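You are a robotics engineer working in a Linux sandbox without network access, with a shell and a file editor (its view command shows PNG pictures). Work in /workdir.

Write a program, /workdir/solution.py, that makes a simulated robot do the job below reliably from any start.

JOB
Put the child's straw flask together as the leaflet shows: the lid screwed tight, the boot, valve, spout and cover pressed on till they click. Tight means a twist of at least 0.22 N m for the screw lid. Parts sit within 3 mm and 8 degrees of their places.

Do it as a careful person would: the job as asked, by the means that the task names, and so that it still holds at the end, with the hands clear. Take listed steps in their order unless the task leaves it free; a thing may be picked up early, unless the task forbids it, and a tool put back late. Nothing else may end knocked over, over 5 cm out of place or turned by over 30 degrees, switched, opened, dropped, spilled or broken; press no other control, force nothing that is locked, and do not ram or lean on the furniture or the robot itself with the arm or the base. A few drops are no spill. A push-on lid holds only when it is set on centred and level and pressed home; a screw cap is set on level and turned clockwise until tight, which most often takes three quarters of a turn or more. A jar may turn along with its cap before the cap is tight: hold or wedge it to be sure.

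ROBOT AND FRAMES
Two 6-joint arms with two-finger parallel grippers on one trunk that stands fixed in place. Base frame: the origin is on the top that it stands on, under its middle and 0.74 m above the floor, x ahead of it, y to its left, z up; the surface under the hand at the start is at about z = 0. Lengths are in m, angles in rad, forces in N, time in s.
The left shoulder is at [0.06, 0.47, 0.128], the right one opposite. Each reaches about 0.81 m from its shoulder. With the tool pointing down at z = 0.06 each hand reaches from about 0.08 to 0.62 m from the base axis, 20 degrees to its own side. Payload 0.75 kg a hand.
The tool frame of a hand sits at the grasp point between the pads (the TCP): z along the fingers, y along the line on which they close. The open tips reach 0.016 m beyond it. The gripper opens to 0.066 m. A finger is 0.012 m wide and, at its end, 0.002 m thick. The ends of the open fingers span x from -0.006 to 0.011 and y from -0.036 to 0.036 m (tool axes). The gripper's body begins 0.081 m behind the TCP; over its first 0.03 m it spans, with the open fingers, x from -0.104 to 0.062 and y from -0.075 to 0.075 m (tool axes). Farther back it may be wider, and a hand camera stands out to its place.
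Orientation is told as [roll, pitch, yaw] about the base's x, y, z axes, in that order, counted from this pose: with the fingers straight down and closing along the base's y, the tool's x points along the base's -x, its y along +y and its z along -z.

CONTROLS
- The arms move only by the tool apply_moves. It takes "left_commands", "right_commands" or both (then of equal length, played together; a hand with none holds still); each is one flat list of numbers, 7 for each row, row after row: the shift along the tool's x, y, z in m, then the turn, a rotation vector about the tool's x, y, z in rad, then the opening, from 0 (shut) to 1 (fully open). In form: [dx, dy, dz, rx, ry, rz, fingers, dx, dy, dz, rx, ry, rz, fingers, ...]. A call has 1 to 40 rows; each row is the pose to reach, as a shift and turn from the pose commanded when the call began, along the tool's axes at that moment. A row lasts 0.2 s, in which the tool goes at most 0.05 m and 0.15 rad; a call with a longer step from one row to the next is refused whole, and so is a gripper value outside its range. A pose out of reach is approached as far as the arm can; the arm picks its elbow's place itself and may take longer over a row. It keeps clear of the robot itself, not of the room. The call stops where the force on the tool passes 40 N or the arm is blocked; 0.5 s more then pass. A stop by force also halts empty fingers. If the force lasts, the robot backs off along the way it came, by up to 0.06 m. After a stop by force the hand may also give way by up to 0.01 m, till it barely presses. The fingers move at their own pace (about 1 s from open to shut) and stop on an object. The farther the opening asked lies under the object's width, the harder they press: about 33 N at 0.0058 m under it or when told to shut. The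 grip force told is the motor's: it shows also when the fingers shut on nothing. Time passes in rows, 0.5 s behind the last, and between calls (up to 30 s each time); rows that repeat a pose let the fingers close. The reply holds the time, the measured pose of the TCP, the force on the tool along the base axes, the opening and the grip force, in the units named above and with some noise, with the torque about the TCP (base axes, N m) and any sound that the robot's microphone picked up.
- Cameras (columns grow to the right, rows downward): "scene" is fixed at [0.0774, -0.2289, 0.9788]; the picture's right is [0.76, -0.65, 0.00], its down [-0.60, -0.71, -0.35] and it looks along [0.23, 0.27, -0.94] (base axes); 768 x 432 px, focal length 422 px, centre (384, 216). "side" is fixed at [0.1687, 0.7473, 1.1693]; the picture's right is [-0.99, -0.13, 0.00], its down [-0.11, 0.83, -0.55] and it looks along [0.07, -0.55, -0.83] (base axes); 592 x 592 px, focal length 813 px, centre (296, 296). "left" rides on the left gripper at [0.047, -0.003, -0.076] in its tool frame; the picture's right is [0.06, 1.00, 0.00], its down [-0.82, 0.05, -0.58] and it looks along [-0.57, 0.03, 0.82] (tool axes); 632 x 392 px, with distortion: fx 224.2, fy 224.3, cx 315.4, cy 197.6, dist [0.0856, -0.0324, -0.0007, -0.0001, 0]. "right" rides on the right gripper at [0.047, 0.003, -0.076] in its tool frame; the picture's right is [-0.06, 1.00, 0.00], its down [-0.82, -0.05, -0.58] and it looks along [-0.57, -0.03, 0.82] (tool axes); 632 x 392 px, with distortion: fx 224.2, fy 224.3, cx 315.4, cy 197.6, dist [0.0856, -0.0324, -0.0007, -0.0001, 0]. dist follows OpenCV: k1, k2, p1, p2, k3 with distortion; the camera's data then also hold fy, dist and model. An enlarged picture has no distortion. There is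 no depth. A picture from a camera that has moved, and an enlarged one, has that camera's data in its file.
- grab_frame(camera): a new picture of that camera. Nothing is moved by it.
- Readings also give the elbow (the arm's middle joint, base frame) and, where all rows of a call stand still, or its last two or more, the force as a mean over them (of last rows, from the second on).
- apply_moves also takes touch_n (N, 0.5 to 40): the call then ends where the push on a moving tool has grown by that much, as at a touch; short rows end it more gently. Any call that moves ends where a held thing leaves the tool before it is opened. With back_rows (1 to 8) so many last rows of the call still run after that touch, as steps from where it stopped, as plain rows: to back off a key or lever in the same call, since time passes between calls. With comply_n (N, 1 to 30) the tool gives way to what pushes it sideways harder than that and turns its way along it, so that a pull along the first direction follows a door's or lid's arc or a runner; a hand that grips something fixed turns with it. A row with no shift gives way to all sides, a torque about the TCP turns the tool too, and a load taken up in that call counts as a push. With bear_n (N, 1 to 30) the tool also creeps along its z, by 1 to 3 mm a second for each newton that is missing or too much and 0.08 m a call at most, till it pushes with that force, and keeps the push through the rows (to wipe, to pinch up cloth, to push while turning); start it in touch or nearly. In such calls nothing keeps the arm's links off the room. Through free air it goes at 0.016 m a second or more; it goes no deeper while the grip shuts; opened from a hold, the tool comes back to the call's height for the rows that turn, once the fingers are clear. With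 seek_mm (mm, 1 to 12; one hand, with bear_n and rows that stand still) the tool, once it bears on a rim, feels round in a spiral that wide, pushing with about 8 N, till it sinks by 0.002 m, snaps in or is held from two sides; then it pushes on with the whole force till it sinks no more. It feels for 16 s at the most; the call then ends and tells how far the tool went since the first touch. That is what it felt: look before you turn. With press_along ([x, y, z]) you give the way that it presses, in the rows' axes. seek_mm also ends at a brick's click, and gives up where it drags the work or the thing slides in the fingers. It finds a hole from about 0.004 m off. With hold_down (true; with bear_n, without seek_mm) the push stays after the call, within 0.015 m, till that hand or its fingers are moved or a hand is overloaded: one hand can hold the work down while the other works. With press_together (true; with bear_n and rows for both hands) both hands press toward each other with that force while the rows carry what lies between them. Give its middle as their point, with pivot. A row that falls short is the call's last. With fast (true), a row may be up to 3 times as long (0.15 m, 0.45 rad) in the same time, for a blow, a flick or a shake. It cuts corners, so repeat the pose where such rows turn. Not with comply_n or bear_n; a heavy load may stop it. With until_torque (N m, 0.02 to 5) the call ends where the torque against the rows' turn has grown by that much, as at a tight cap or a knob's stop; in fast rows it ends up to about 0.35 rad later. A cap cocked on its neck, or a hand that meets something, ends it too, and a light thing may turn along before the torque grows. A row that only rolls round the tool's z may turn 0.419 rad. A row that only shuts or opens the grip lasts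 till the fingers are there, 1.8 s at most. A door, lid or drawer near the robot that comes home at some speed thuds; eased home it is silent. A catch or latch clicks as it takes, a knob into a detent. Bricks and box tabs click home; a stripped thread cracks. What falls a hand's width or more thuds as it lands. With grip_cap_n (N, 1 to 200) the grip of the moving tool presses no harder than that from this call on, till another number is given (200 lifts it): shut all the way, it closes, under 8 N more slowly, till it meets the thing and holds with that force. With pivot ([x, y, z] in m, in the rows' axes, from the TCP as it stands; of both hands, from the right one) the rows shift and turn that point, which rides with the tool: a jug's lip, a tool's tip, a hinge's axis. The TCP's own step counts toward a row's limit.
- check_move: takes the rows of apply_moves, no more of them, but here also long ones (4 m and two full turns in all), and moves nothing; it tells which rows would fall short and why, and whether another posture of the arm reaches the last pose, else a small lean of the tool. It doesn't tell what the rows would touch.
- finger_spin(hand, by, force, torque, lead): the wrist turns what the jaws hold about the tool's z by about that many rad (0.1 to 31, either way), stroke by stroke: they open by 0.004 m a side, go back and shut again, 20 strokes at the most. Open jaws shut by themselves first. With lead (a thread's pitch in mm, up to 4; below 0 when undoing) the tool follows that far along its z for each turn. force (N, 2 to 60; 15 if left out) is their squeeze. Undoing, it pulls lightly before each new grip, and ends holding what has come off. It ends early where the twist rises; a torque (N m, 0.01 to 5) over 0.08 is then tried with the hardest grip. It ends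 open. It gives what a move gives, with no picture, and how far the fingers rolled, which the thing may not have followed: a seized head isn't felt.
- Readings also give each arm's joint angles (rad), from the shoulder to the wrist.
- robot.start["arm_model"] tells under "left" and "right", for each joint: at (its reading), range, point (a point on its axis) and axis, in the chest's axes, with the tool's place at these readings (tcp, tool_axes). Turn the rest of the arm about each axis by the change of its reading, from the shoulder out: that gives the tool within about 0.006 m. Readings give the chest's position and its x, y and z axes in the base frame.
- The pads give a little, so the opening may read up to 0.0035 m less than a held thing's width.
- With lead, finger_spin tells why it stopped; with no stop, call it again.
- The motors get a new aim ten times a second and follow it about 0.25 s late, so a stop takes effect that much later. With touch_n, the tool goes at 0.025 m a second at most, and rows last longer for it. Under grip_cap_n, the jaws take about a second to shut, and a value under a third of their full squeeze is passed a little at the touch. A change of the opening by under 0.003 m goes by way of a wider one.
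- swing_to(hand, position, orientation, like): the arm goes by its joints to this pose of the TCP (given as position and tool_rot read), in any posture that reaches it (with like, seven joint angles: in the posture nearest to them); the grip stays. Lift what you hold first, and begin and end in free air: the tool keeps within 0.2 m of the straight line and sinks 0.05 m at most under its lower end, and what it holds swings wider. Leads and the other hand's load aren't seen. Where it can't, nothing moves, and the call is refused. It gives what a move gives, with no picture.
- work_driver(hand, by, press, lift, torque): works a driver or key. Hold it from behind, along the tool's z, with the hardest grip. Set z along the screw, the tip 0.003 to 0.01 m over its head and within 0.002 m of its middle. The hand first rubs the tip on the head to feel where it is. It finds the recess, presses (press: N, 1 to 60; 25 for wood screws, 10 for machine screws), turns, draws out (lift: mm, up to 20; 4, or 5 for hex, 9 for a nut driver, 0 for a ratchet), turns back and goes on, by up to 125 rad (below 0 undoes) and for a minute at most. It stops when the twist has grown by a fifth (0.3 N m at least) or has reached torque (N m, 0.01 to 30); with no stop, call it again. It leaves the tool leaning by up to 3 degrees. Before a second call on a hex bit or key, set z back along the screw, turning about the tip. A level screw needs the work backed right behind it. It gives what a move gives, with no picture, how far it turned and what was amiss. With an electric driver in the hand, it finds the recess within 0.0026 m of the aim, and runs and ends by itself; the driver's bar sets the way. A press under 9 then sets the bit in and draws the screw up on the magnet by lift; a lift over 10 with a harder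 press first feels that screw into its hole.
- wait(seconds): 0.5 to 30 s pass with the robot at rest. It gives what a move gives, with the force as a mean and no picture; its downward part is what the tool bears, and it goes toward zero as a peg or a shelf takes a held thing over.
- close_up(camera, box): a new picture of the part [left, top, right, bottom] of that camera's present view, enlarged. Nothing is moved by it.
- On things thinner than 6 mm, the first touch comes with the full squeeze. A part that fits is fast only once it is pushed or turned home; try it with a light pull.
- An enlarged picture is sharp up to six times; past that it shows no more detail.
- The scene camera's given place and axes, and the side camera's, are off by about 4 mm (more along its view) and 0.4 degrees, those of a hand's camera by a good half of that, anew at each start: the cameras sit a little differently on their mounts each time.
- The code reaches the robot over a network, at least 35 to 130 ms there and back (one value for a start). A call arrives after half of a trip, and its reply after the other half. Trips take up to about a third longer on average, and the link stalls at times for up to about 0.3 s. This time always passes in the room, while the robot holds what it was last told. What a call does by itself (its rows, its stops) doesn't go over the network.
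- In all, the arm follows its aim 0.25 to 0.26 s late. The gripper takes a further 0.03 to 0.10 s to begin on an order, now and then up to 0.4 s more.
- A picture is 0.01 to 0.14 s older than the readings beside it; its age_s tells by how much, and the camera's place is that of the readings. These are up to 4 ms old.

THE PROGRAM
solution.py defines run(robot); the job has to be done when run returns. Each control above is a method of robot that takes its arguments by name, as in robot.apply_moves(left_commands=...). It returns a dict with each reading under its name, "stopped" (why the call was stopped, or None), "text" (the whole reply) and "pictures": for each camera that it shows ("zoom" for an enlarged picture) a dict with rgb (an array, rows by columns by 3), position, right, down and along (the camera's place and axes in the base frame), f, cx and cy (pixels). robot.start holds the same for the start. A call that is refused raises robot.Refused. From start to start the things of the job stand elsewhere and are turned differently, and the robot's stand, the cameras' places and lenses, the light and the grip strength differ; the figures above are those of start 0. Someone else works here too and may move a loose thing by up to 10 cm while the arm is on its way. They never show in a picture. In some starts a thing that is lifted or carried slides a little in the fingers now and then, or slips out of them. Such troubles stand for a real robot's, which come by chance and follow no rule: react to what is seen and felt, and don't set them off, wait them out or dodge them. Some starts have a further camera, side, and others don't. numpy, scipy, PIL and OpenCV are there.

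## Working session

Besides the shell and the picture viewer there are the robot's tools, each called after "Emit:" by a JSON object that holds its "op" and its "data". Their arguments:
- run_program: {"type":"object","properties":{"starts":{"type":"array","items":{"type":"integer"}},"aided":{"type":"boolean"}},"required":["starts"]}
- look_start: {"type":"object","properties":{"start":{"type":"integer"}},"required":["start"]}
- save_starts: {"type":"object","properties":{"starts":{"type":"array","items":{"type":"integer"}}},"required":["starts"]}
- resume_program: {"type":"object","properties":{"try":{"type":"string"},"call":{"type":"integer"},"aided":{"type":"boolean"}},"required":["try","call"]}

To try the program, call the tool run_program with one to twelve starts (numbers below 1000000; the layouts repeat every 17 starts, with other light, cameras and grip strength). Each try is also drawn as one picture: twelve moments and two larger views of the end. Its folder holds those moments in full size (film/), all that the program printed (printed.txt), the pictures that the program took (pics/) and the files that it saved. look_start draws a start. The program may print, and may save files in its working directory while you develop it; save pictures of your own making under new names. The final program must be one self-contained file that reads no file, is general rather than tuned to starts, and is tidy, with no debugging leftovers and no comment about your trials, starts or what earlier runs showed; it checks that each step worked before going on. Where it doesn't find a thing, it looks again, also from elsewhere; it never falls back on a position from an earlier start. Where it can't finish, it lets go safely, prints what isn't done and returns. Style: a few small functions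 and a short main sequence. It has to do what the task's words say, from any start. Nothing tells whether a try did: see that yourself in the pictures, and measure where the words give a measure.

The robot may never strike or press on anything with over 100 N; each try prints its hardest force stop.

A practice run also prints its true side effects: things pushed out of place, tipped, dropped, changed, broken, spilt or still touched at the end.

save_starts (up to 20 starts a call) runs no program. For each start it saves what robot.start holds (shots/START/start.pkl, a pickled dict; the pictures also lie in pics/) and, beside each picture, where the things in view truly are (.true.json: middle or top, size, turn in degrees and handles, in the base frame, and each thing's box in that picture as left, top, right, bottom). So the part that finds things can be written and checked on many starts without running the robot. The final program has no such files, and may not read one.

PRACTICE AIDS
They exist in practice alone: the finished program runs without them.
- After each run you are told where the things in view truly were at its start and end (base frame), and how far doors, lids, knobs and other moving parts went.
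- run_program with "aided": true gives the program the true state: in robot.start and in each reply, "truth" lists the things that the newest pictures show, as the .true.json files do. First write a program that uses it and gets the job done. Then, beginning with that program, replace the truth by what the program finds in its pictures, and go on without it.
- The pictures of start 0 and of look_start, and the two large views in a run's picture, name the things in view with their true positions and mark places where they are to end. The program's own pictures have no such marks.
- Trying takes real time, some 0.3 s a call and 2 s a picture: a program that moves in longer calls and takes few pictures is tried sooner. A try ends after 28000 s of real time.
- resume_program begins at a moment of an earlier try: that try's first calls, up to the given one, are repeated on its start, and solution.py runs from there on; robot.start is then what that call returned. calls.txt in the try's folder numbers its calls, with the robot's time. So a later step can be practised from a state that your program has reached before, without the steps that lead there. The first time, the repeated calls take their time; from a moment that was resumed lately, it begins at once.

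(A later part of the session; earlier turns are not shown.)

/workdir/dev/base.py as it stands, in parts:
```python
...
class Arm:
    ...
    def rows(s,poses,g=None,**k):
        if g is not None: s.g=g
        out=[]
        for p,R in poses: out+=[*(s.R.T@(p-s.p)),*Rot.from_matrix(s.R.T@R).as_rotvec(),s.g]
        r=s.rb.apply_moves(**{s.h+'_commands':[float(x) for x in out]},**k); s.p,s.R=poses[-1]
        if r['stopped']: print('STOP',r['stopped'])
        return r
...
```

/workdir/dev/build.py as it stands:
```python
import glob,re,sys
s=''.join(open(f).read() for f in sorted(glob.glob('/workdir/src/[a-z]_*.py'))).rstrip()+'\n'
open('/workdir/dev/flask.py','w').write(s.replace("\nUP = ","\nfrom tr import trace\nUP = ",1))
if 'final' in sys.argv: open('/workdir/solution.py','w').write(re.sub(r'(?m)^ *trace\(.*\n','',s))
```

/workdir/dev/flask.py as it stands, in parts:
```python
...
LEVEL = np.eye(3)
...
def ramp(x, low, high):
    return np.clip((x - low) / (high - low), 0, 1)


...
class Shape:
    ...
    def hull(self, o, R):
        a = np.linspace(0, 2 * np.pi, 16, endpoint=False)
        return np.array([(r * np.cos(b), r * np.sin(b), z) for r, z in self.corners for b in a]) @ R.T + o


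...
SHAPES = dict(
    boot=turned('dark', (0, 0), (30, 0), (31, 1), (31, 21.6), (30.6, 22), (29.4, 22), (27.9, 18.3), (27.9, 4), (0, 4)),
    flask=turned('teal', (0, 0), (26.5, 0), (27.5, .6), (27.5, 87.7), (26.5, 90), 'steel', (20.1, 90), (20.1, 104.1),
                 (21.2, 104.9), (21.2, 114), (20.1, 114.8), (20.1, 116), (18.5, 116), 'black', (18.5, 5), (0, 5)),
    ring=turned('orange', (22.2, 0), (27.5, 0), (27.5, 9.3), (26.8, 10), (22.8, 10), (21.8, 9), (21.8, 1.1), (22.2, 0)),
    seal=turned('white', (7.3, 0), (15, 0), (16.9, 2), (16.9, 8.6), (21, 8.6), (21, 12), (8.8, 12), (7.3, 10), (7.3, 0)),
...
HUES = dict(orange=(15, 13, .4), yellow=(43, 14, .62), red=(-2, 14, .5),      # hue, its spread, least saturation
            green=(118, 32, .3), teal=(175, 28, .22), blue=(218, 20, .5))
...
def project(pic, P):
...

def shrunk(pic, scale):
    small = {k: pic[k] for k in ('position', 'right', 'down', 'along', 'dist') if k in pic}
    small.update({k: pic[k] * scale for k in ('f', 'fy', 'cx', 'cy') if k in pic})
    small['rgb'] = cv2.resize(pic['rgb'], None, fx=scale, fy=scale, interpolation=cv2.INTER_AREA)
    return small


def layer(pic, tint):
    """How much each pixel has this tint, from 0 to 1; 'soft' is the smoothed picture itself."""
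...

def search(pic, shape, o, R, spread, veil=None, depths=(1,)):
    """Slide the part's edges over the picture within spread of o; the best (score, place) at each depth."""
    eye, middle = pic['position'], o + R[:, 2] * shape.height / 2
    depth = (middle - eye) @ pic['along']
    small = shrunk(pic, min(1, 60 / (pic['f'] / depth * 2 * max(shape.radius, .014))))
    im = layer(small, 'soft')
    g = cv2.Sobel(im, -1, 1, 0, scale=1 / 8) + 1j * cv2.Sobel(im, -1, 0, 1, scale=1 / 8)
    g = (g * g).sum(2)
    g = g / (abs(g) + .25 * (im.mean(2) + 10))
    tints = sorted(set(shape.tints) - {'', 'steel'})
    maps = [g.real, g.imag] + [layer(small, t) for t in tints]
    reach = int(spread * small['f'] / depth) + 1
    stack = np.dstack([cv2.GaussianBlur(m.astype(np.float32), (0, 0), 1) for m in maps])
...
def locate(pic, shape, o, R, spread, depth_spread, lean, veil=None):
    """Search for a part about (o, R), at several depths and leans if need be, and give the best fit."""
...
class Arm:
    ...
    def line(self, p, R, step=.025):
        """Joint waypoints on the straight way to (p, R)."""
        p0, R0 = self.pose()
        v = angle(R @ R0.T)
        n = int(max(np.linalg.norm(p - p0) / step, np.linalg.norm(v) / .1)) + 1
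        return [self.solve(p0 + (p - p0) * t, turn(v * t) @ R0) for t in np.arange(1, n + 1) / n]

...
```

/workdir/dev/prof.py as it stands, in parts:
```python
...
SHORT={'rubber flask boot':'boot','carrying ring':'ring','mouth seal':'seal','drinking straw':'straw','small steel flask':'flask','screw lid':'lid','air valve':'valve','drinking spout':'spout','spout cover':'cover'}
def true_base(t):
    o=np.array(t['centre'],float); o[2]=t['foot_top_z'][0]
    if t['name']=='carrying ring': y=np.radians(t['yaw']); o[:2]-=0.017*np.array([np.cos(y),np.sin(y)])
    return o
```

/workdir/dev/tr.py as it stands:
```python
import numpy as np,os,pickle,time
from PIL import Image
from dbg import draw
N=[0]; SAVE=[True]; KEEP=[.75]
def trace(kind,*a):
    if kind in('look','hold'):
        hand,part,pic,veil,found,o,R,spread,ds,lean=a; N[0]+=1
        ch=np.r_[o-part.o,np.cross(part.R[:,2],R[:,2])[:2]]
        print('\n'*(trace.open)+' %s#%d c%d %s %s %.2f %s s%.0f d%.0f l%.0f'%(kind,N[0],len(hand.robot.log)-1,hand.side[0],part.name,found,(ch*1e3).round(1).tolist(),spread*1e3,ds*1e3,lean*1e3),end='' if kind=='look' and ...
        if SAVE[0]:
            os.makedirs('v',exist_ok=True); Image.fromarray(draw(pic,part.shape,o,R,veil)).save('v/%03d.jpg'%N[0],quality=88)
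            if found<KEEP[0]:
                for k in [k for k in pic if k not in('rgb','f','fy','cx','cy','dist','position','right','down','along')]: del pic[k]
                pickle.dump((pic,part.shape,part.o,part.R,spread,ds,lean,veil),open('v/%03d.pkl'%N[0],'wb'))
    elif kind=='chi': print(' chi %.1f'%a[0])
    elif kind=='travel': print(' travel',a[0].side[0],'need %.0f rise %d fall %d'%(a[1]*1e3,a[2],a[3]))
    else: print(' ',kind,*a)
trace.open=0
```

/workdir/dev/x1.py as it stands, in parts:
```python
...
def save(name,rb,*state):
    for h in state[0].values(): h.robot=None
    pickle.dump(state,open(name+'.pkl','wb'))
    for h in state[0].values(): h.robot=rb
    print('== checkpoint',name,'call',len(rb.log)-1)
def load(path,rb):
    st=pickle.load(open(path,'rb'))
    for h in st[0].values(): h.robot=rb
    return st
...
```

Emit:
{"op": "run_program", "data": {"starts": [0,2,4,5,6,9,11,13,15,16]}}

```text
start 0: the program ran to its end; ended at 11 s after 45 calls; force stops 0; side effects: none; picture: runs/025_start0/film.png
truly, at the start (base frame, m): rubber flask boot middle [0.197, -0.146, 0.011], turned -98.0 degrees; carrying ring middle [0.173, 0.333, 0.005], turned -13.0 degrees; mouth seal middle [0.42, 0.178, 0.006], turned -131.0 degrees; drinking straw middle [0.464, -0.258, 0.07], turned 113.0 degrees; small steel flask middle [0.209, 0.032, 0.058], turned -92.0 degrees; screw lid middle [0.291, 0.205, 0.019], turned 23.0 degrees; air valve middle [0.495, 0.148, 0.006], turned -126.0 degrees; drinking spout middle [0.236, 0.092, 0.017], turned -83.0 degrees; spout cover middle [0.316, 0.021, 0.023], turned -157.0 degrees; straw holder middle [0.464, -0.258, 0.018], turned -61.0 degrees; straw flask leaflet middle [0.626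, 0.158, 0.133], turned -91.0 degrees; round vase middle [0.66, -0.33, 0.095], turned -70.0 degrees
truly, at the end (base frame, m): rubber flask boot middle [0.197, -0.146, 0.011], turned -98.0 degrees; carrying ring middle [0.173, 0.333, 0.005], turned -13.0 degrees; mouth seal middle [0.42, 0.178, 0.006], turned -131.0 degrees; drinking straw middle [0.464, -0.258, 0.07], turned 113.0 degrees; small steel flask middle [0.209, 0.032, 0.058], turned -92.0 degrees; screw lid middle [0.291, 0.205, 0.019], turned 23.0 degrees; air valve middle [0.495, 0.148, 0.006], turned -126.0 degrees; drinking spout middle [0.236, 0.092, 0.017], turned -83.0 degrees; spout cover middle [0.316, 0.021, 0.023], turned -157.0 degrees; straw holder middle [0.464, -0.258, 0.018], turned -61.0 degrees; photo frame middle [0.683, 0.511, 0.104], turned -78.0 degrees; round vase middle [0.66, -0.33, 0.095], turned -70.0 degrees

start 2: the program ran to its end; ended at 13 s after 48 calls; force stops 0; side effects: none; picture: runs/025_start2/film.png
truly, at the start (base frame, m): rubber flask boot middle [0.209, 0.081, 0.011], turned 7.0 degrees; carrying ring middle [0.229, 0.339, 0.005], turned -152.0 degrees; mouth seal middle [0.126, 0.164, 0.006], turned -39.0 degrees; drinking straw middle [0.249, -0.361, 0.07], turned 52.0 degrees; small steel flask middle [0.097, 0.286, 0.058], turned -39.0 degrees; screw lid middle [0.239, -0.256, 0.019], turned -59.0 degrees; air valve middle [0.194, -0.034, 0.006], turned 175.0 degrees; drinking spout middle [0.228, -0.012, 0.017], turned 175.0 degrees; spout cover middle [0.081, -0.275, 0.023], turned 15.0 degrees; photo frame middle [0.533, 0.461, 0.104], turned -78.0 degrees; straw flask leaflet middle [0.432, 0.091, 0.133], turned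 -95.0 degrees; straw holder middle [0.249, -0.361, 0.018], turned -122.0 degrees; round vase middle [0.51, -0.38, 0.095], turned -70.0 degrees
truly, at the end (base frame, m): rubber flask boot middle [0.209, 0.081, 0.011], turned 7.0 degrees; carrying ring middle [0.229, 0.339, 0.005], turned -152.0 degrees; mouth seal middle [0.126, 0.164, 0.006], turned -39.0 degrees; drinking straw middle [0.249, -0.361, 0.07], turned 52.0 degrees; small steel flask middle [0.097, 0.286, 0.058], turned -39.0 degrees; screw lid middle [0.239, -0.256, 0.019], turned -59.0 degrees; air valve middle [0.194, -0.034, 0.006], turned 175.0 degrees; drinking spout middle [0.228, -0.012, 0.017], turned 175.0 degrees; spout cover middle [0.081, -0.275, 0.023], turned 15.0 degrees; photo frame middle [0.533, 0.461, 0.104], turned -78.0 degrees; straw holder middle [0.249, -0.361, 0.018], turned -122.0 degrees; round vase middle [0.51, -0.38, 0.095], turned -70.0 degrees

start 4: the program ran to its end; ended at 10 s after 44 calls; force stops 0; side effects: none; picture: runs/025_start4/film.png
truly, at the start (base frame, m): rubber flask boot middle [0.225, -0.16, 0.011], turned 138.0 degrees; carrying ring middle [0.234, 0.308, 0.005], turned 41.0 degrees; mouth seal middle [0.248, -0.069, 0.006], turned -155.0 degrees; drinking straw middle [0.233, -0.423, 0.07], turned 115.0 degrees; small steel flask middle [0.234, 0.081, 0.058], turned -167.0 degrees; screw lid middle [0.035, -0.2, 0.019], turned -136.0 degrees; air valve middle [0.316, -0.165, 0.006], turned -135.0 degrees; drinking spout middle [0.303, 0.041, 0.017], turned -102.0 degrees; spout cover middle [0.262, -0.271, 0.023], turned -25.0 degrees; straw flask leaflet middle [0.5, -0.041, 0.133], turned -85.0 degrees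; straw holder middle [0.232, -0.426, 0.018], turned -59.0 degrees; round vase middle [0.56, -0.48, 0.095], turned -70.0 degrees
truly, at the end (base frame, m): rubber flask boot middle [0.225, -0.16, 0.011], turned 138.0 degrees; carrying ring middle [0.234, 0.308, 0.005], turned 41.0 degrees; mouth seal middle [0.248, -0.069, 0.006], turned -155.0 degrees; drinking straw middle [0.233, -0.423, 0.07], turned 115.0 degrees; small steel flask middle [0.234, 0.081, 0.058], turned -167.0 degrees; screw lid middle [0.035, -0.2, 0.019], turned -136.0 degrees; air valve middle [0.316, -0.165, 0.006], turned -135.0 degrees; drinking spout middle [0.303, 0.041, 0.017], turned -102.0 degrees; spout cover middle [0.262, -0.271, 0.023], turned -25.0 degrees; straw holder middle [0.232, -0.426, 0.018], turned -59.0 degrees; round vase middle [0.56, -0.48, 0.095], turned -70.0 degrees; photo frame middle [0.583, 0.361, 0.104], turned -78.0 degrees

start 5: the program ran to its end; ended at 11 s after 46 calls; force stops 0; side effects: none; picture: runs/025_start5/film.png
truly, at the start (base frame, m): rubber flask boot middle [0.074, -0.323, 0.011], turned 82.0 degrees; carrying ring middle [0.092, 0.181, 0.005], turned -78.0 degrees; mouth seal middle [0.224, 0.136, 0.006], turned -130.0 degrees; drinking straw middle [0.284, -0.371, 0.07], turned 60.0 degrees; small steel flask middle [0.176, -0.219, 0.058], turned -20.0 degrees; screw lid middle [0.207, -0.088, 0.019], turned -15.0 degrees; air valve middle [0.312, -0.064, 0.006], turned 51.0 degrees; drinking spout middle [0.235, -0.284, 0.017], turned -113.0 degrees; spout cover middle [0.183, 0.009, 0.023], turned -170.0 degrees; photo frame middle [0.533, 0.361, 0.104], turned -78.0 degrees; round vase middle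 [0.51, -0.48, 0.095], turned -70.0 degrees; straw holder middle [0.284, -0.371, 0.018], turned -114.0 degrees; straw flask leaflet middle [0.469, -0.058, 0.133], turned -88.0 degrees; salt mill middle [0.52, 0.8, 0.09], turned -90.0 degrees
truly, at the end (base frame, m): rubber flask boot middle [0.074, -0.323, 0.011], turned 82.0 degrees; carrying ring middle [0.092, 0.181, 0.005], turned -78.0 degrees; mouth seal middle [0.224, 0.136, 0.006], turned -130.0 degrees; drinking straw middle [0.284, -0.371, 0.07], turned 60.0 degrees; small steel flask middle [0.176, -0.219, 0.058], turned -20.0 degrees; screw lid middle [0.207, -0.088, 0.019], turned -15.0 degrees; air valve middle [0.312, -0.064, 0.006], turned 51.0 degrees; drinking spout middle [0.235, -0.284, 0.017], turned -113.0 degrees; spout cover middle [0.183, 0.009, 0.023], turned -170.0 degrees; straw holder middle [0.284, -0.371, 0.018], turned -114.0 degrees; round vase middle [0.51, -0.48, 0.095], turned -70.0 degrees; photo frame middle [0.533, 0.361, 0.104], turned -78.0 degrees

start 6: the program ran to its end; ended at 10 s after 45 calls; force stops 0; side effects: none; picture: runs/025_start6/film.png
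truly, at the start (base frame, m): rubber flask boot middle [0.301, 0.042, 0.011], turned 180.0 degrees; carrying ring middle [0.123, 0.023, 0.005], turned -179.0 degrees; mouth seal middle [0.137, 0.133, 0.006], turned -104.0 degrees; drinking straw middle [0.209, -0.406, 0.07], turned 120.0 degrees; small steel flask middle [0.227, 0.31, 0.058], turned -17.0 degrees; screw lid middle [0.26, -0.307, 0.019], turned -176.0 degrees; air valve middle [0.307, -0.392, 0.006], turned -113.0 degrees; drinking spout middle [0.291, -0.119, 0.017], turned 151.0 degrees; spout cover middle [0.257, -0.215, 0.023], turned -13.0 degrees; straw flask leaflet middle [0.514, 0.001, 0.133], turned -89.0 degrees; straw holder middle [0.209, -0.406, 0.018], turned -54.0 degrees; round vase middle [0.56, -0.43, 0.095], turned -70.0 degrees; photo frame middle [0.583, 0.411, 0.104], turned -78.0 degrees
truly, at the end (base frame, m): rubber flask boot middle [0.301, 0.042, 0.011], turned 180.0 degrees; carrying ring middle [0.123, 0.023, 0.005], turned -179.0 degrees; mouth seal middle [0.137, 0.133, 0.006], turned -104.0 degrees; drinking straw middle [0.209, -0.406, 0.07], turned 120.0 degrees; small steel flask middle [0.227, 0.31, 0.058], turned -17.0 degrees; screw lid middle [0.26, -0.307, 0.019], turned -176.0 degrees; air valve middle [0.307, -0.392, 0.006], turned -113.0 degrees; drinking spout middle [0.291, -0.119, 0.017], turned 151.0 degrees; spout cover middle [0.257, -0.215, 0.023], turned -13.0 degrees; straw holder middle [0.209, -0.406, 0.018], turned -54.0 degrees; round vase middle [0.56, -0.43, 0.095], turned -70.0 degrees; photo frame middle [0.583, 0.411, 0.104], turned -78.0 degrees

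start 9: the program ran to its end; ended at 10 s after 43 calls; force stops 0; side effects: none; picture: runs/025_start9/film.png
truly, at the start (base frame, m): rubber flask boot middle [0.338, -0.1, 0.011], turned 25.0 degrees; carrying ring middle [0.365, 0.166, 0.005], turned 122.0 degrees; mouth seal middle [0.177, 0.174, 0.006], turned -53.0 degrees; drinking straw middle [0.395, -0.401, 0.07], turned 95.0 degrees; small steel flask middle [0.24, 0.065, 0.058], turned -146.0 degrees; screw lid middle [0.246, -0.37, 0.019], turned 71.0 degrees; air valve middle [0.417, 0.052, 0.006], turned 57.0 degrees; drinking spout middle [0.308, -0.206, 0.017], turned 118.0 degrees; spout cover middle [0.182, -0.065, 0.023], turned 31.0 degrees; straw flask leaflet middle [0.596, -0.024, 0.133], turned -96.0 degrees; straw holder middle [0.395, -0.401, 0.018], turned -79.0 degrees
truly, at the end (base frame, m): rubber flask boot middle [0.338, -0.1, 0.011], turned 25.0 degrees; carrying ring middle [0.365, 0.166, 0.005], turned 122.0 degrees; mouth seal middle [0.177, 0.174, 0.006], turned -53.0 degrees; drinking straw middle [0.395, -0.401, 0.07], turned 95.0 degrees; small steel flask middle [0.24, 0.065, 0.058], turned -146.0 degrees; screw lid middle [0.246, -0.37, 0.019], turned 71.0 degrees; air valve middle [0.417, 0.052, 0.006], turned 57.0 degrees; drinking spout middle [0.308, -0.206, 0.017], turned 118.0 degrees; spout cover middle [0.182, -0.065, 0.023], turned 31.0 degrees; straw holder middle [0.395, -0.401, 0.018], turned -79.0 degrees; round vase middle [0.66, -0.43, 0.095], turned -70.0 degrees; photo frame middle [0.683, 0.411, 0.104], turned -78.0 degrees

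start 11: the program ran to its end; ended at 9 s after 44 calls; force stops 0; side effects: none; picture: runs/025_start11/film.png
truly, at the start (base frame, m): rubber flask boot middle [0.239, 0.099, 0.011], turned -175.0 degrees; carrying ring middle [0.247, -0.068, 0.005], turned -178.0 degrees; mouth seal middle [0.201, 0.327, 0.006], turned -52.0 degrees; drinking straw middle [0.275, -0.345, 0.07], turned 71.0 degrees; small steel flask middle [0.13, 0.008, 0.058], turned 17.0 degrees; screw lid middle [0.351, -0.177, 0.019], turned -164.0 degrees; air valve middle [0.434, -0.358, 0.006], turned 131.0 degrees; drinking spout middle [0.197, 0.003, 0.017], turned 123.0 degrees; spout cover middle [0.349, -0.019, 0.023], turned -29.0 degrees; straw flask leaflet middle [0.54, -0.063, 0.133], turned -86.0 degrees; straw holder middle [0.275, -0.345, 0.018], turned -103.0 degrees; photo frame middle [0.583, 0.411, 0.104], turned -78.0 degrees; round vase middle [0.56, -0.43, 0.095], turned -70.0 degrees
truly, at the end (base frame, m): rubber flask boot middle [0.239, 0.099, 0.011], turned -175.0 degrees; carrying ring middle [0.247, -0.068, 0.005], turned -178.0 degrees; mouth seal middle [0.201, 0.327, 0.006], turned -52.0 degrees; drinking straw middle [0.275, -0.345, 0.07], turned 71.0 degrees; small steel flask middle [0.13, 0.008, 0.058], turned 17.0 degrees; screw lid middle [0.351, -0.177, 0.019], turned -164.0 degrees; air valve middle [0.434, -0.358, 0.006], turned 131.0 degrees; drinking spout middle [0.197, 0.003, 0.017], turned 123.0 degrees; spout cover middle [0.349, -0.019, 0.023], turned -29.0 degrees; straw holder middle [0.275, -0.345, 0.018], turned -103.0 degrees; photo frame middle [0.583, 0.411, 0.104], turned -78.0 degrees; round vase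 middle [0.56, -0.43, 0.095], turned -70.0 degrees

start 13: the program ran to its end; ended at 12 s after 46 calls; force stops 0; side effects: none; picture: runs/025_start13/film.png
truly, at the start (base frame, m): rubber flask boot middle [0.268, -0.088, 0.011], turned -101.0 degrees; carrying ring middle [0.274, 0.188, 0.005], turned -60.0 degrees; mouth seal middle [0.364, 0.064, 0.006], turned -42.0 degrees; drinking straw middle [0.267, -0.458, 0.07], turned 126.0 degrees; small steel flask middle [0.055, 0.112, 0.058], turned 107.0 degrees; screw lid middle [0.24, 0.034, 0.019], turned -134.0 degrees; air valve middle [0.096, -0.1, 0.006], turned 22.0 degrees; drinking spout middle [0.381, -0.206, 0.017], turned 27.0 degrees; spout cover middle [0.217, -0.244, 0.023], turned -7.0 degrees; straw flask leaflet middle [0.517, -0.071, 0.133], turned -91.0 degrees; straw holder middle [0.267, -0.458, 0.018], turned -48.0 degrees; round vase middle [0.56, -0.53, 0.095], turned -70.0 degrees; photo frame middle [0.583, 0.311, 0.104], turned -78.0 degrees
truly, at the end (base frame, m): rubber flask boot middle [0.268, -0.088, 0.011], turned -101.0 degrees; carrying ring middle [0.274, 0.188, 0.005], turned -60.0 degrees; mouth seal middle [0.364, 0.064, 0.006], turned -42.0 degrees; drinking straw middle [0.267, -0.458, 0.07], turned 126.0 degrees; small steel flask middle [0.055, 0.112, 0.058], turned 107.0 degrees; screw lid middle [0.24, 0.034, 0.019], turned -134.0 degrees; air valve middle [0.096, -0.1, 0.006], turned 22.0 degrees; drinking spout middle [0.381, -0.206, 0.017], turned 27.0 degrees; spout cover middle [0.217, -0.244, 0.023], turned -7.0 degrees; straw holder middle [0.267, -0.458, 0.018], turned -48.0 degrees; round vase middle [0.56, -0.53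, 0.095], turned -70.0 degrees; photo frame middle [0.583, 0.311, 0.104], turned -78.0 degrees

start 15: the program ran to its end; ended at 11 s after 44 calls; force stops 0; side effects: none; picture: runs/025_start15/film.png
truly, at the start (base frame, m): rubber flask boot middle [0.096, -0.181, 0.011], turned 155.0 degrees; carrying ring middle [0.464, 0.331, 0.005], turned 60.0 degrees; mouth seal middle [0.167, 0.031, 0.006], turned 131.0 degrees; drinking straw middle [0.464, -0.264, 0.07], turned 122.0 degrees; small steel flask middle [0.365, 0.12, 0.058], turned 168.0 degrees; screw lid middle [0.309, -0.177, 0.019], turned 56.0 degrees; air valve middle [0.22, 0.169, 0.006], turned -145.0 degrees; drinking spout middle [0.563, -0.23, 0.017], turned -22.0 degrees; spout cover middle [0.356, 0.009, 0.023], turned -91.0 degrees; straw holder middle [0.464, -0.264, 0.018], turned -52.0 degrees; straw flask leaflet middle [0.642, 0.014, 0.133], turned -88.0 degrees; photo frame middle [0.683, 0.411, 0.104], turned -78.0 degrees; round vase middle [0.66, -0.43, 0.095], turned -70.0 degrees
truly, at the end (base frame, m): rubber flask boot middle [0.096, -0.181, 0.011], turned 155.0 degrees; carrying ring middle [0.464, 0.331, 0.005], turned 60.0 degrees; mouth seal middle [0.167, 0.031, 0.006], turned 131.0 degrees; drinking straw middle [0.464, -0.264, 0.07], turned 122.0 degrees; small steel flask middle [0.365, 0.12, 0.058], turned 168.0 degrees; screw lid middle [0.309, -0.177, 0.019], turned 56.0 degrees; air valve middle [0.22, 0.169, 0.006], turned -145.0 degrees; drinking spout middle [0.563, -0.23, 0.017], turned -22.0 degrees; spout cover middle [0.356, 0.009, 0.023], turned -91.0 degrees; straw holder middle [0.464, -0.264, 0.018], turned -52.0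 degrees; round vase middle [0.66, -0.43, 0.095], turned -70.0 degrees; photo frame middle [0.683, 0.411, 0.104], turned -78.0 degrees

start 16: the program ran to its end; ended at 10 s after 45 calls; force stops 0; side effects: none; picture: runs/025_start16/film.png
truly, at the start (base frame, m): rubber flask boot middle [0.154, -0.209, 0.011], turned 21.0 degrees; carrying ring middle [0.139, 0.156, 0.005], turned -85.0 degrees; mouth seal middle [0.243, 0.374, 0.006], turned 26.0 degrees; drinking straw middle [0.11, -0.323, 0.07], turned 95.0 degrees; small steel flask middle [0.148, -0.092, 0.058], turned -59.0 degrees; screw lid middle [0.171, 0.264, 0.019], turned -148.0 degrees; air valve middle [0.254, 0.047, 0.006], turned 93.0 degrees; drinking spout middle [-0.074, -0.1, 0.017], turned -137.0 degrees; spout cover middle [0.184, 0.008, 0.023], turned 13.0 degrees; straw flask leaflet middle [0.446, 0.065, 0.133], turned -92.0 degrees; round vase middle [0.46, -0.38, 0.095], turned -70.0 degrees; straw holder middle [0.11, -0.323, 0.018], turned -79.0 degrees; photo frame middle [0.483, 0.461, 0.104], turned -78.0 degrees
truly, at the end (base frame, m): rubber flask boot middle [0.154, -0.209, 0.011], turned 21.0 degrees; carrying ring middle [0.139, 0.156, 0.005], turned -85.0 degrees; mouth seal middle [0.243, 0.374, 0.006], turned 26.0 degrees; drinking straw middle [0.11, -0.323, 0.07], turned 95.0 degrees; small steel flask middle [0.148, -0.092, 0.058], turned -59.0 degrees; screw lid middle [0.171, 0.264, 0.019], turned -148.0 degrees; air valve middle [0.254, 0.047, 0.006], turned 93.0 degrees; drinking spout middle [-0.074, -0.1, 0.017], turned -137.0 degrees; spout cover middle [0.184, 0.008, 0.023], turned 13.0 degrees; photo frame middle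 [0.483, 0.461, 0.104], turned -78.0 degrees; round vase middle [0.46, -0.38, 0.095], turned -70.0 degrees; straw holder middle [0.11, -0.323, 0.018], turned -79.0 degrees
```

```bash
cd /workdir
cat > tmp/f1.py <<'E'
import sys,pickle,glob,time; sys.path.insert(0,'dev')
from flask import *
from prof import SHORT,true_base
LL=pickle.load(open('tmp/layouts.pkl','rb'))
for f in sorted(glob.glob('runs/025_*/find.pkl')):
    k=int(f.split('start')[1].split('/')[0]); T={SHORT[n]:true_base(t) for n,t in LL[k%17].items() if n in SHORT}
    keep,out=pickle.load(open(f,'rb')); line={}; t0=time.time()
    for n,o,r,z in out:
        veil=None
        found,o2,R,_=locate(z,SHAPES[n],o,LEVEL,.025,.02,.03 if n=='straw' else .005,veil)
        h=SHAPES[n].height*.6; mid=o2+R[:,2]*h; e=z['position']; g=e+(mid-e)*(o[2]+h-e[2])/(mid[2]-e[2])
        err=np.linalg.norm((g-T[n])[:2])*1e3
        line.setdefault(n,[]).append(('*%.2f(e%.0f z%.0f)'%(found,err,(o2[2]-o[2])*1e3) if err<30 else '%.2f'%found if found>.45 else '.'))
    print(k,' | '.join(n+' '+' '.join(v) for n,v in line.items()),'%.0fs'%(time.time()-t0))
E
python3 tmp/f1.py
```

```text
0 boot *0.69(e1 z-32) . 0.50 . 0.50 | flask . . *0.89(e2 z2) | ring . . . *0.88(e4 z-1) . | seal . . 0.47 . . | lid *0.87(e3 z3) . . . . | straw *0.94(e5 z-50) 0.60 0.52 . . | spout *0.82(e3 z-2) | valve 0.54 *0.96(e3 z-2) 0.55 0.55 . | cover *0.98(e2 z0) 0.50 . 0.45 . 24s
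11 boot . . 0.51 *0.64(e7 z-25) . | flask . . | ring . . . *0.76(e8 z4) 0.47 | seal *0.92(e5 z16) . . 0.60 . | lid *0.84(e8 z8) . 0.54 . . | straw *0.98(e10 z-29) 0.68 . . . | spout *0.96(e6 z1) | valve 0.52 *0.88(e10 z-3) 0.50 0.69 . | cover *0.97(e7 z5) 0.48 0.58 0.51 0.53 19s
13 boot . *0.86(e12 z-8) 0.50 . . | flask . *0.92(e10 z-2) . 0.51 | ring . . . *0.84(e12 z-3) . | seal . 0.46 . . . | lid *0.83(e11 z-0) . . . | straw *0.89(e12 z-51) . . . 0.46 | spout *0.95(e13 z-5) . | valve . 0.45 *0.95(e11 z-12) 0.59 0.64 | cover *0.98(e12 z-3) 0.49 0.48 0.46 . 20s
15 boot 0.66 *0.91(e5 z-12) . . . | flask *0.89(e3 z-8) . . . . | ring . . . . . | seal . . . . . | lid *0.90(e6 z-16) 0.53 . . . | straw *0.65(e22 z-62) *0.88(e5 z-56) | spout *0.98(e7 z-14) | valve 0.49 *0.95(e2 z-16) 0.46 . 0.54 | cover *0.98(e5 z-12) . . 0.54 . 15s
16 boot . *0.84(e8 z-1) . . . | flask . *0.93(e7 z5) . . . | ring . . . *0.85(e6 z2) . | seal 0.74 . . . . | lid 0.55 *0.57(e6 z-27) . | straw *0.87(e9 z-23) . 0.59 | spout *0.98(e8 z2) . 0.55 | valve 0.75 . *0.98(e6 z-1) 0.65 . | cover *0.96(e6 z2) 0.52 . 0.69 0.54 15s
2 boot *0.71(e3 z-32) . . . . | flask . . *0.95(e1 z1) . . | ring . . . . . | seal . . 0.55 . . | lid *0.91(e3 z-2) . . . 0.49 | straw *0.89(e6 z-50) . . . . | spout *0.97(e3 z-2) . | valve 0.63 *0.94(e3 z-4) 0.55 0.62 . | cover *0.96(e3 z-1) . 0.50 . 0.59 22s
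4 boot . *0.89(e9 z-9) 0.74 . . | flask . . *0.94(e9 z-1) 0.50 . | ring . . . . *0.84(e11 z-6) | seal 0.67 . . . . | lid *0.86(e8 z1) . . . . | straw *0.82(e6 z-36) | spout *0.94(e10 z-5) . | valve 0.46 *0.96(e10 z-7) 0.64 0.65 . | cover *0.95(e8 z0) . 0.50 . 0.47 14s
5 boot . . . *0.81(e7 z9) . | flask *0.94(e7 z3) . . . . | ring . . . 0.45 *0.86(e9 z5) | seal . . . . . | lid *0.86(e9 z5) . . . . | straw *0.87(e6 z-39) *0.87(e6 z-38) | spout *0.97(e7 z2) . . | valve 0.61 0.51 *0.94(e9 z3) 0.63 . | cover *0.98(e9 z3) . 0.50 0.49 0.69 13s
6 boot 0.53 *0.91(e7 z-12) . . . | flask *0.89(e6 z-4) . . | ring . . . . *0.84(e8 z-6) | seal . . . . . | lid *0.92(e10 z-12) . . . 0.47 | straw *0.88(e9 z-55) 0.46 0.51 0.56 0.51 | spout *0.93(e7 z-13) | valve 0.73 0.56 0.65 . . | cover *0.94(e9 z-7) 0.48 0.49 . 0.82 23s
9 boot . 0.73 *0.83(e7 z-9) . . | flask 0.45 . 0.46 . *0.89(e8 z-6) | ring 0.49 . . *0.90(e8 z-11) . | seal . 0.75 . . . | lid *0.90(e5 z-10) . 0.50 . . | straw *0.86(e9 z-50) | spout *0.92(e7 z-10) | valve 0.56 0.73 0.46 . 0.65 | cover *0.97(e7 z-6) . 0.55 0.71 0.47 15s
```

```bash
cd /workdir && cat > tmp/f2.py <<'E'
import sys,pickle,glob,time; sys.path.insert(0,'dev')
from flask import *
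from prof import SHORT,true_base
from PIL import Image
LL=pickle.load(open('tmp/layouts.pkl','rb')); rows=[]
for f in sorted(glob.glob('runs/025_*/find.pkl')):
    k=int(f.split('start')[1].split('/')[0]); T={SHORT[n]:true_base(t) for n,t in LL[k%17].items() if n in SHORT}
    keep,out=pickle.load(open(f,'rb')); pic=keep['scene']; col=[]
    for n,t in(('seal','white'),('boot','dark')):
        u,v=project(pic,T[n]).astype(int)
        for im in(pic['rgb'],np.dstack([layer(pic,t)*255]*3).astype(np.uint8)):
            col.append(cv2.resize(np.pad(im,((40,40),(40,40),(0,0)))[v+10:v+70,u+10:u+70],(140,140),interpolation=cv2.INTER_CUBIC))
    z=[z for n,o,r,z in out if n=='boot' and np.linalg.norm(o-T['boot'])<.03][0]; h,w=z['rgb'].shape[:2]; m=min(h,w)//2
    for im in(z['rgb'],np.dstack([layer(z,'dark')*255]*3).astype(np.uint8)): col.append(cv2.resize(im[h//2-m:h//2+m,w//2-m:w//2+m],(140,140),interpolation=cv2.INTER_AREA))
    rows.append(np.vstack(col))
Image.fromarray(np.hstack(rows)).save('tmp/a.png')
E
rm -f tmp/a.png; python3 tmp/f2.py
```

```text
(no output)
```

View /workdir/tmp/a.png

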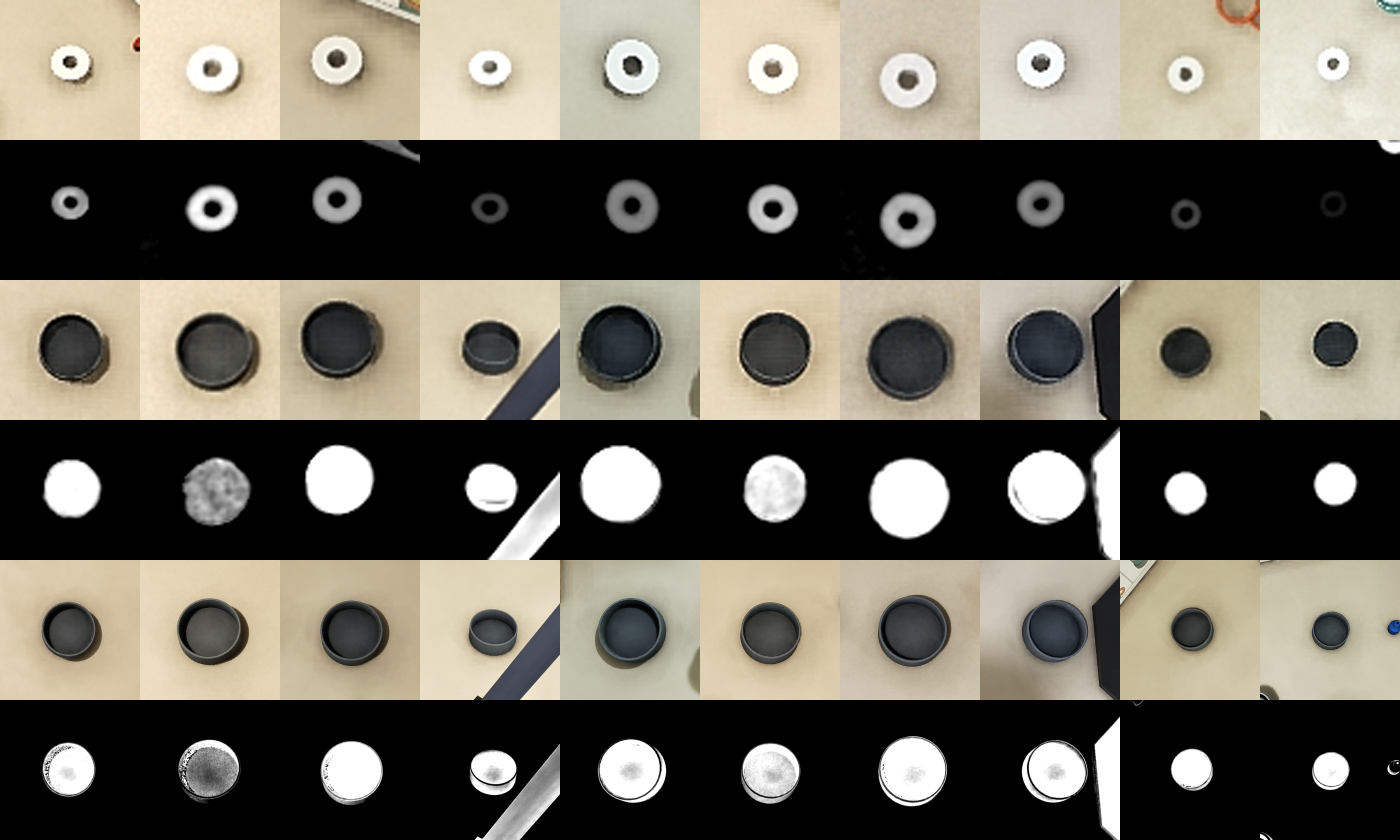

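```bash
cd /workdir && python3 - <<'E'
s=open('src/c_vision.py').read()
a=s.index('def shrunk'); b=s.index('def search')
s=s[:a]+'''def cropped(pic, scale=1, low=(0, 0), high=(None, None)):
    """The part of a picture between two corners, scaled."""
    part = {k: pic[k] for k in ('position', 'right', 'down', 'along', 'dist') if k in pic}
    return dict(part, f=pic['f'] * scale, fy=pic.get('fy', pic['f']) * scale,
                cx=(pic['cx'] - low[0]) * scale, cy=(pic['cy'] - low[1]) * scale,
                rgb=cv2.resize(pic['rgb'][low[1]:high[1], low[0]:high[0]], None, fx=scale, fy=scale, interpolation=cv2.INTER_AREA))


def layer(pic, tint):
    """How much each pixel has this tint, from 0 to 1; 'soft' is the smoothed picture itself."""
    if tint not in pic:
        im = cv2.GaussianBlur(pic['rgb'].astype(np.float32), (0, 0), .8)
        r, g, b = np.moveaxis(im, 2, 0)
        value = np.maximum(np.maximum(r, g), b)
        chroma = value - np.minimum(np.minimum(r, g), b)
        if tint in HUES:
            hue, spread, least = HUES[tint]
            off = abs((np.degrees(np.arctan2(1.732 * (g - b), 2 * r - g - b)) - hue + 180) % 360 - 180)
            im = ramp(off, spread + 6, spread - 2) * ramp(chroma / (value + 12) - least, -.1, .1) * ramp(chroma, 12, 25)
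        elif tint in ('dark', 'white'):
            table = (value > .6 * np.percentile(value, 90)) & (chroma < .45 * value) | (value == value.max())
            cool, light = (b + 3) / (r + 3), value / np.median(value[table])
            im = ramp(cool - np.median(cool[table]), 0, .11) * (ramp(light, .85, .65) if tint == 'dark' else ramp(light, .3, .5))
        elif tint in ('black', 'finger'):
            im = ramp(value, 65, 35) if tint == 'black' else ramp(value, 160, 70)
        elif tint != 'soft':
            im = 0 * value
        pic[tint] = im
    return pic[tint]


'''+s[b:]
s=s.replace("small = shrunk(pic, min(","small = cropped(pic, min(")
open('src/c_vision.py','w').write(s)
E
python3 dev/build.py
cat > tmp/f3.py <<'E'
import sys,pickle,glob,time; sys.path.insert(0,'dev')
from flask import *
from prof import SHORT,true_base
LL=pickle.load(open('tmp/layouts.pkl','rb'))
def on_level(pic,through,z):
    eye=pic['position']; return eye+(through-eye)*(z-eye[2])/min(through[2]-eye[2],-1e-6)
def spots(pic,shape,foot,R):
    rows,columns=pic['rgb'].shape[:2]; half=R[:,2]*shape.height/2; out=[]
    for u in np.linspace(32,columns-32,columns//64+1):
        for v in np.linspace(32,rows-32,rows//64+1):
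            ray=pic['along']+((u-pic['cx'])*pic['right']+(v-pic['cy'])*pic['down'])/pic['f']
            o=on_level(pic,pic['position']+ray,foot+half[2])-half
            if not(-.35<o[0]<.8 and abs(o[1])<.75): continue
            uv=project(pic,shape.hull(o,R))
            tile=cropped(pic,1,np.maximum(uv.min(0)-40,0).astype(int),np.maximum(uv.max(0)+40,1).astype(int))
            if layer(tile,shape.tints[0]).max()>.5:
                for score,at in search(tile,shape,o,R,34*((o+half-pic['position'])@pic['along'])/pic['f']):
                    out.append((score,on_level(pic,at+half,foot+half[2])-half))
    out.sort(key=lambda s:-s[0]); keep=[]
    for s,o in out:
        if all(np.linalg.norm(o-k)>.025 for _,k in keep): keep.append((s,o))
    return keep
for f in sorted(glob.glob('runs/025_*/find.pkl')):
  k=int(f.split('start')[1].split('/')[0]); T={SHORT[n]:true_base(t) for n,t in LL[k%17].items() if n in SHORT}
  keep,out=pickle.load(open(f,'rb'))
  for cam in sys.argv[1:]:
    if cam not in keep: continue
    line=[]; t0=time.time()
    for n in SHAPES:
        sp=spots(keep[cam],SHAPES[n],.005*(n=='straw'),LEVEL); tol=.03 if cam[0]=='s' else .09
        i=[i for i,(s,o) in enumerate(sp) if np.linalg.norm((o-T[n])[:2])<tol]
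        other=[s for j,(s,o) in enumerate(sp) if j not in i]+[0]
        line.append('%s %s/%.2f'%(n[:3],'%d:%.2f'%(i[0],sp[i[0]][0]) if i else '-',other[0]))
    print(k,cam,' '.join(line),'%.0fs'%(time.time()-t0))
E
python3 tmp/f3.py scene left right
```

```text
0 scene boo 0:1.20/0.72 fla 0:0.83/0.48 rin 0:1.13/0.74 sea 0:1.01/0.55 lid 0:1.12/0.52 str 0:0.63/0.39 spo 0:0.58/0.00 val 0:0.84/0.79 cov 0:1.21/0.76 1s
0 left boo -/0.75 fla -/0.37 rin 0:1.17/0.74 sea 0:1.15/0.58 lid 0:1.06/0.35 str -/0.46 spo 0:0.31/0.22 val 0:0.87/0.65 cov 0:1.21/0.72 1s
0 right boo 24:0.23/0.58 fla 0:0.34/0.27 rin -/0.67 sea 0:0.82/0.48 lid 0:0.64/0.40 str 0:0.58/0.30 spo 0:0.31/0.00 val 1:0.40/0.44 cov 0:1.24/0.48 1s
11 scene boo 0:0.99/0.76 fla -/0.49 rin 0:1.27/0.67 sea 0:1.14/0.62 lid 0:1.20/0.60 str 0:0.57/0.48 spo 0:0.80/0.34 val 0:1.10/1.06 cov 0:1.27/1.01 2s
11 left boo 0:1.01/0.57 fla -/0.35 rin 0:1.00/0.56 sea 3:0.46/0.61 lid 0:0.91/0.45 str -/0.26 spo 0:0.63/0.21 val 0:0.53/0.31 cov 0:1.11/0.53 1s
11 right boo 0:0.73/0.67 fla -/0.37 rin 0:1.13/0.73 sea -/0.70 lid 0:1.01/0.45 str 0:0.66/0.30 spo -/0.00 val 0:0.93/0.52 cov 0:1.17/0.54 1s
13 scene boo 0:1.22/0.79 fla 0:0.83/0.45 rin 0:1.26/0.72 sea 0:1.22/0.63 lid 0:1.14/0.61 str 0:0.60/0.32 spo 0:0.89/0.36 val 0:1.16/1.03 cov 0:1.30/0.80 2s
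13 left boo 0:1.05/0.45 fla -/0.47 rin 0:1.19/0.61 sea 0:1.12/0.63 lid 0:1.00/0.52 str -/0.28 spo 0:0.44/0.00 val -/0.40 cov 0:1.08/0.82 1s
13 right boo 0:1.02/0.59 fla 1:0.28/0.30 rin 0:1.05/0.55 sea 0:1.00/0.67 lid 0:0.75/0.44 str 0:0.69/0.16 spo 0:0.70/0.32 val -/0.58 cov 8:0.39/0.57 1s
15 scene boo 0:1.22/0.79 fla 0:1.16/0.27 rin -/0.83 sea 0:0.99/0.77 lid 0:1.03/0.51 str 0:0.47/0.22 spo 0:0.62/0.00 val 0:0.94/0.87 cov 0:1.35/0.68 1s
15 left boo -/0.79 fla 0:1.03/0.32 rin 0:1.29/0.50 sea -/0.79 lid 0:0.82/0.51 str -/0.22 spo 0:0.41/0.28 val 0:0.82/0.55 cov 0:0.58/0.53 1s
15 right boo 27:0.23/0.76 fla 0:0.63/0.39 rin 0:0.90/0.58 sea -/0.57 lid 0:0.94/0.31 str 0:0.57/0.32 spo 0:0.73/0.00 val -/0.53 cov 0:1.17/0.66 1s
16 scene boo 0:1.25/0.83 fla 0:0.94/0.51 rin 0:1.23/0.68 sea 0:1.17/0.51 lid 0:0.80/0.64 str 0:0.75/0.31 spo 0:0.92/0.40 val 0:1.15/1.09 cov 0:1.28/1.15 2s
16 left boo -/0.61 fla -/0.32 rin -/0.42 sea 0:1.04/0.43 lid 7:0.24/0.30 str -/0.00 spo -/0.00 val 0:0.63/0.54 cov 12:0.28/0.46 1s
16 right boo 0:0.61/0.53 fla -/0.29 rin -/0.40 sea 9:0.32/0.59 lid -/0.25 str 0:0.55/0.27 spo 0:0.73/0.00 val -/0.48 cov -/0.43 1s
2 scene boo 0:1.19/0.90 fla 0:0.82/0.56 rin 0:1.27/0.76 sea 0:1.24/0.60 lid 0:1.20/0.45 str 0:0.58/0.31 spo 0:0.93/0.38 val 0:1.09/1.03 cov 0:1.34/0.96 2s
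2 left boo 11:0.31/0.66 fla 0:0.62/0.29 rin 0:1.22/0.54 sea 24:0.19/0.62 lid -/0.85 str -/0.36 spo 0:0.68/0.18 val -/0.60 cov -/0.70 1s
2 right boo 0:0.87/0.51 fla -/0.46 rin -/0.79 sea -/0.59 lid 0:0.50/0.31 str 0:0.43/0.42 spo 0:0.55/0.00 val -/0.48 cov 0:0.69/0.59 1s
4 scene boo 0:1.31/0.79 fla 0:0.84/0.51 rin 0:1.29/0.75 sea 0:1.27/0.53 lid 0:1.18/0.44 str 0:0.62/0.00 spo 0:0.94/0.39 val 0:1.11/1.04 cov 0:1.36/0.86 2s
4 left boo 3:0.38/0.45 fla 0:0.33/0.28 rin 0:0.62/0.62 sea 0:0.53/0.46 lid 0:0.77/0.33 str -/0.23 spo 0:0.61/0.29 val 0:0.60/0.37 cov 0:1.11/0.52 1s
4 right boo -/0.66 fla 0:0.58/0.41 rin 14:0.23/0.49 sea 0:1.07/0.68 lid 0:0.49/0.40 str 0:0.35/0.18 spo 0:0.53/0.00 val 0:0.82/0.53 cov 0:0.83/0.47 1s
5 scene boo 0:1.28/0.95 fla 0:1.08/0.59 rin 0:1.23/0.75 sea 0:1.18/0.65 lid 0:1.19/0.57 str 0:0.78/0.31 spo 0:0.91/0.39 val 1:1.03/1.03 cov 0:1.36/0.99 2s
5 left boo -/0.67 fla 0:0.37/0.35 rin -/0.55 sea 0:0.65/0.64 lid 0:0.67/0.18 str -/0.00 spo 0:0.48/0.24 val 0:0.55/0.30 cov 11:0.30/0.52 1s
5 right boo 0:0.93/0.49 fla 7:0.20/0.26 rin -/0.34 sea -/0.64 lid -/0.36 str 0:0.74/0.31 spo -/0.00 val 0:0.79/0.50 cov -/0.51 1s
6 scene boo 0:1.30/0.84 fla 0:0.72/0.58 rin 0:0.97/0.79 sea 0:1.13/0.59 lid 0:1.09/0.41 str 0:0.45/0.00 spo 0:0.72/0.00 val 1:0.51/0.75 cov 0:1.32/0.96 1s
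6 left boo 0:0.90/0.49 fla 0:0.50/0.35 rin -/0.63 sea -/0.55 lid 5:0.19/0.39 str -/0.41 spo 0:0.39/0.00 val -/0.41 cov 0:1.08/0.57 1s
6 right boo 0:0.73/0.46 fla -/0.34 rin 5:0.37/0.68 sea -/0.54 lid 0:0.68/0.34 str 0:0.55/0.30 spo 0:0.55/0.31 val 0:1.07/0.58 cov 0:0.63/0.52 1s
9 scene boo 0:1.27/0.86 fla 0:0.54/0.52 rin 0:0.96/0.84 sea 0:0.98/0.74 lid 0:1.13/0.39 str 0:0.49/0.19 spo 0:0.88/0.00 val 1:0.63/0.80 cov 0:1.34/0.84 1s
9 left boo 0:1.15/0.61 fla 0:0.95/0.37 rin 0:1.16/0.63 sea -/0.77 lid 11:0.16/0.54 str -/0.31 spo 0:0.49/0.26 val 0:0.75/0.64 cov -/0.94 1s
9 right boo 0:1.12/0.70 fla 0:0.67/0.35 rin 0:0.98/0.60 sea -/0.62 lid 0:0.69/0.46 str 0:0.76/0.37 spo 0:0.68/0.21 val 2:0.35/0.45 cov 5:0.38/0.58 1s
```

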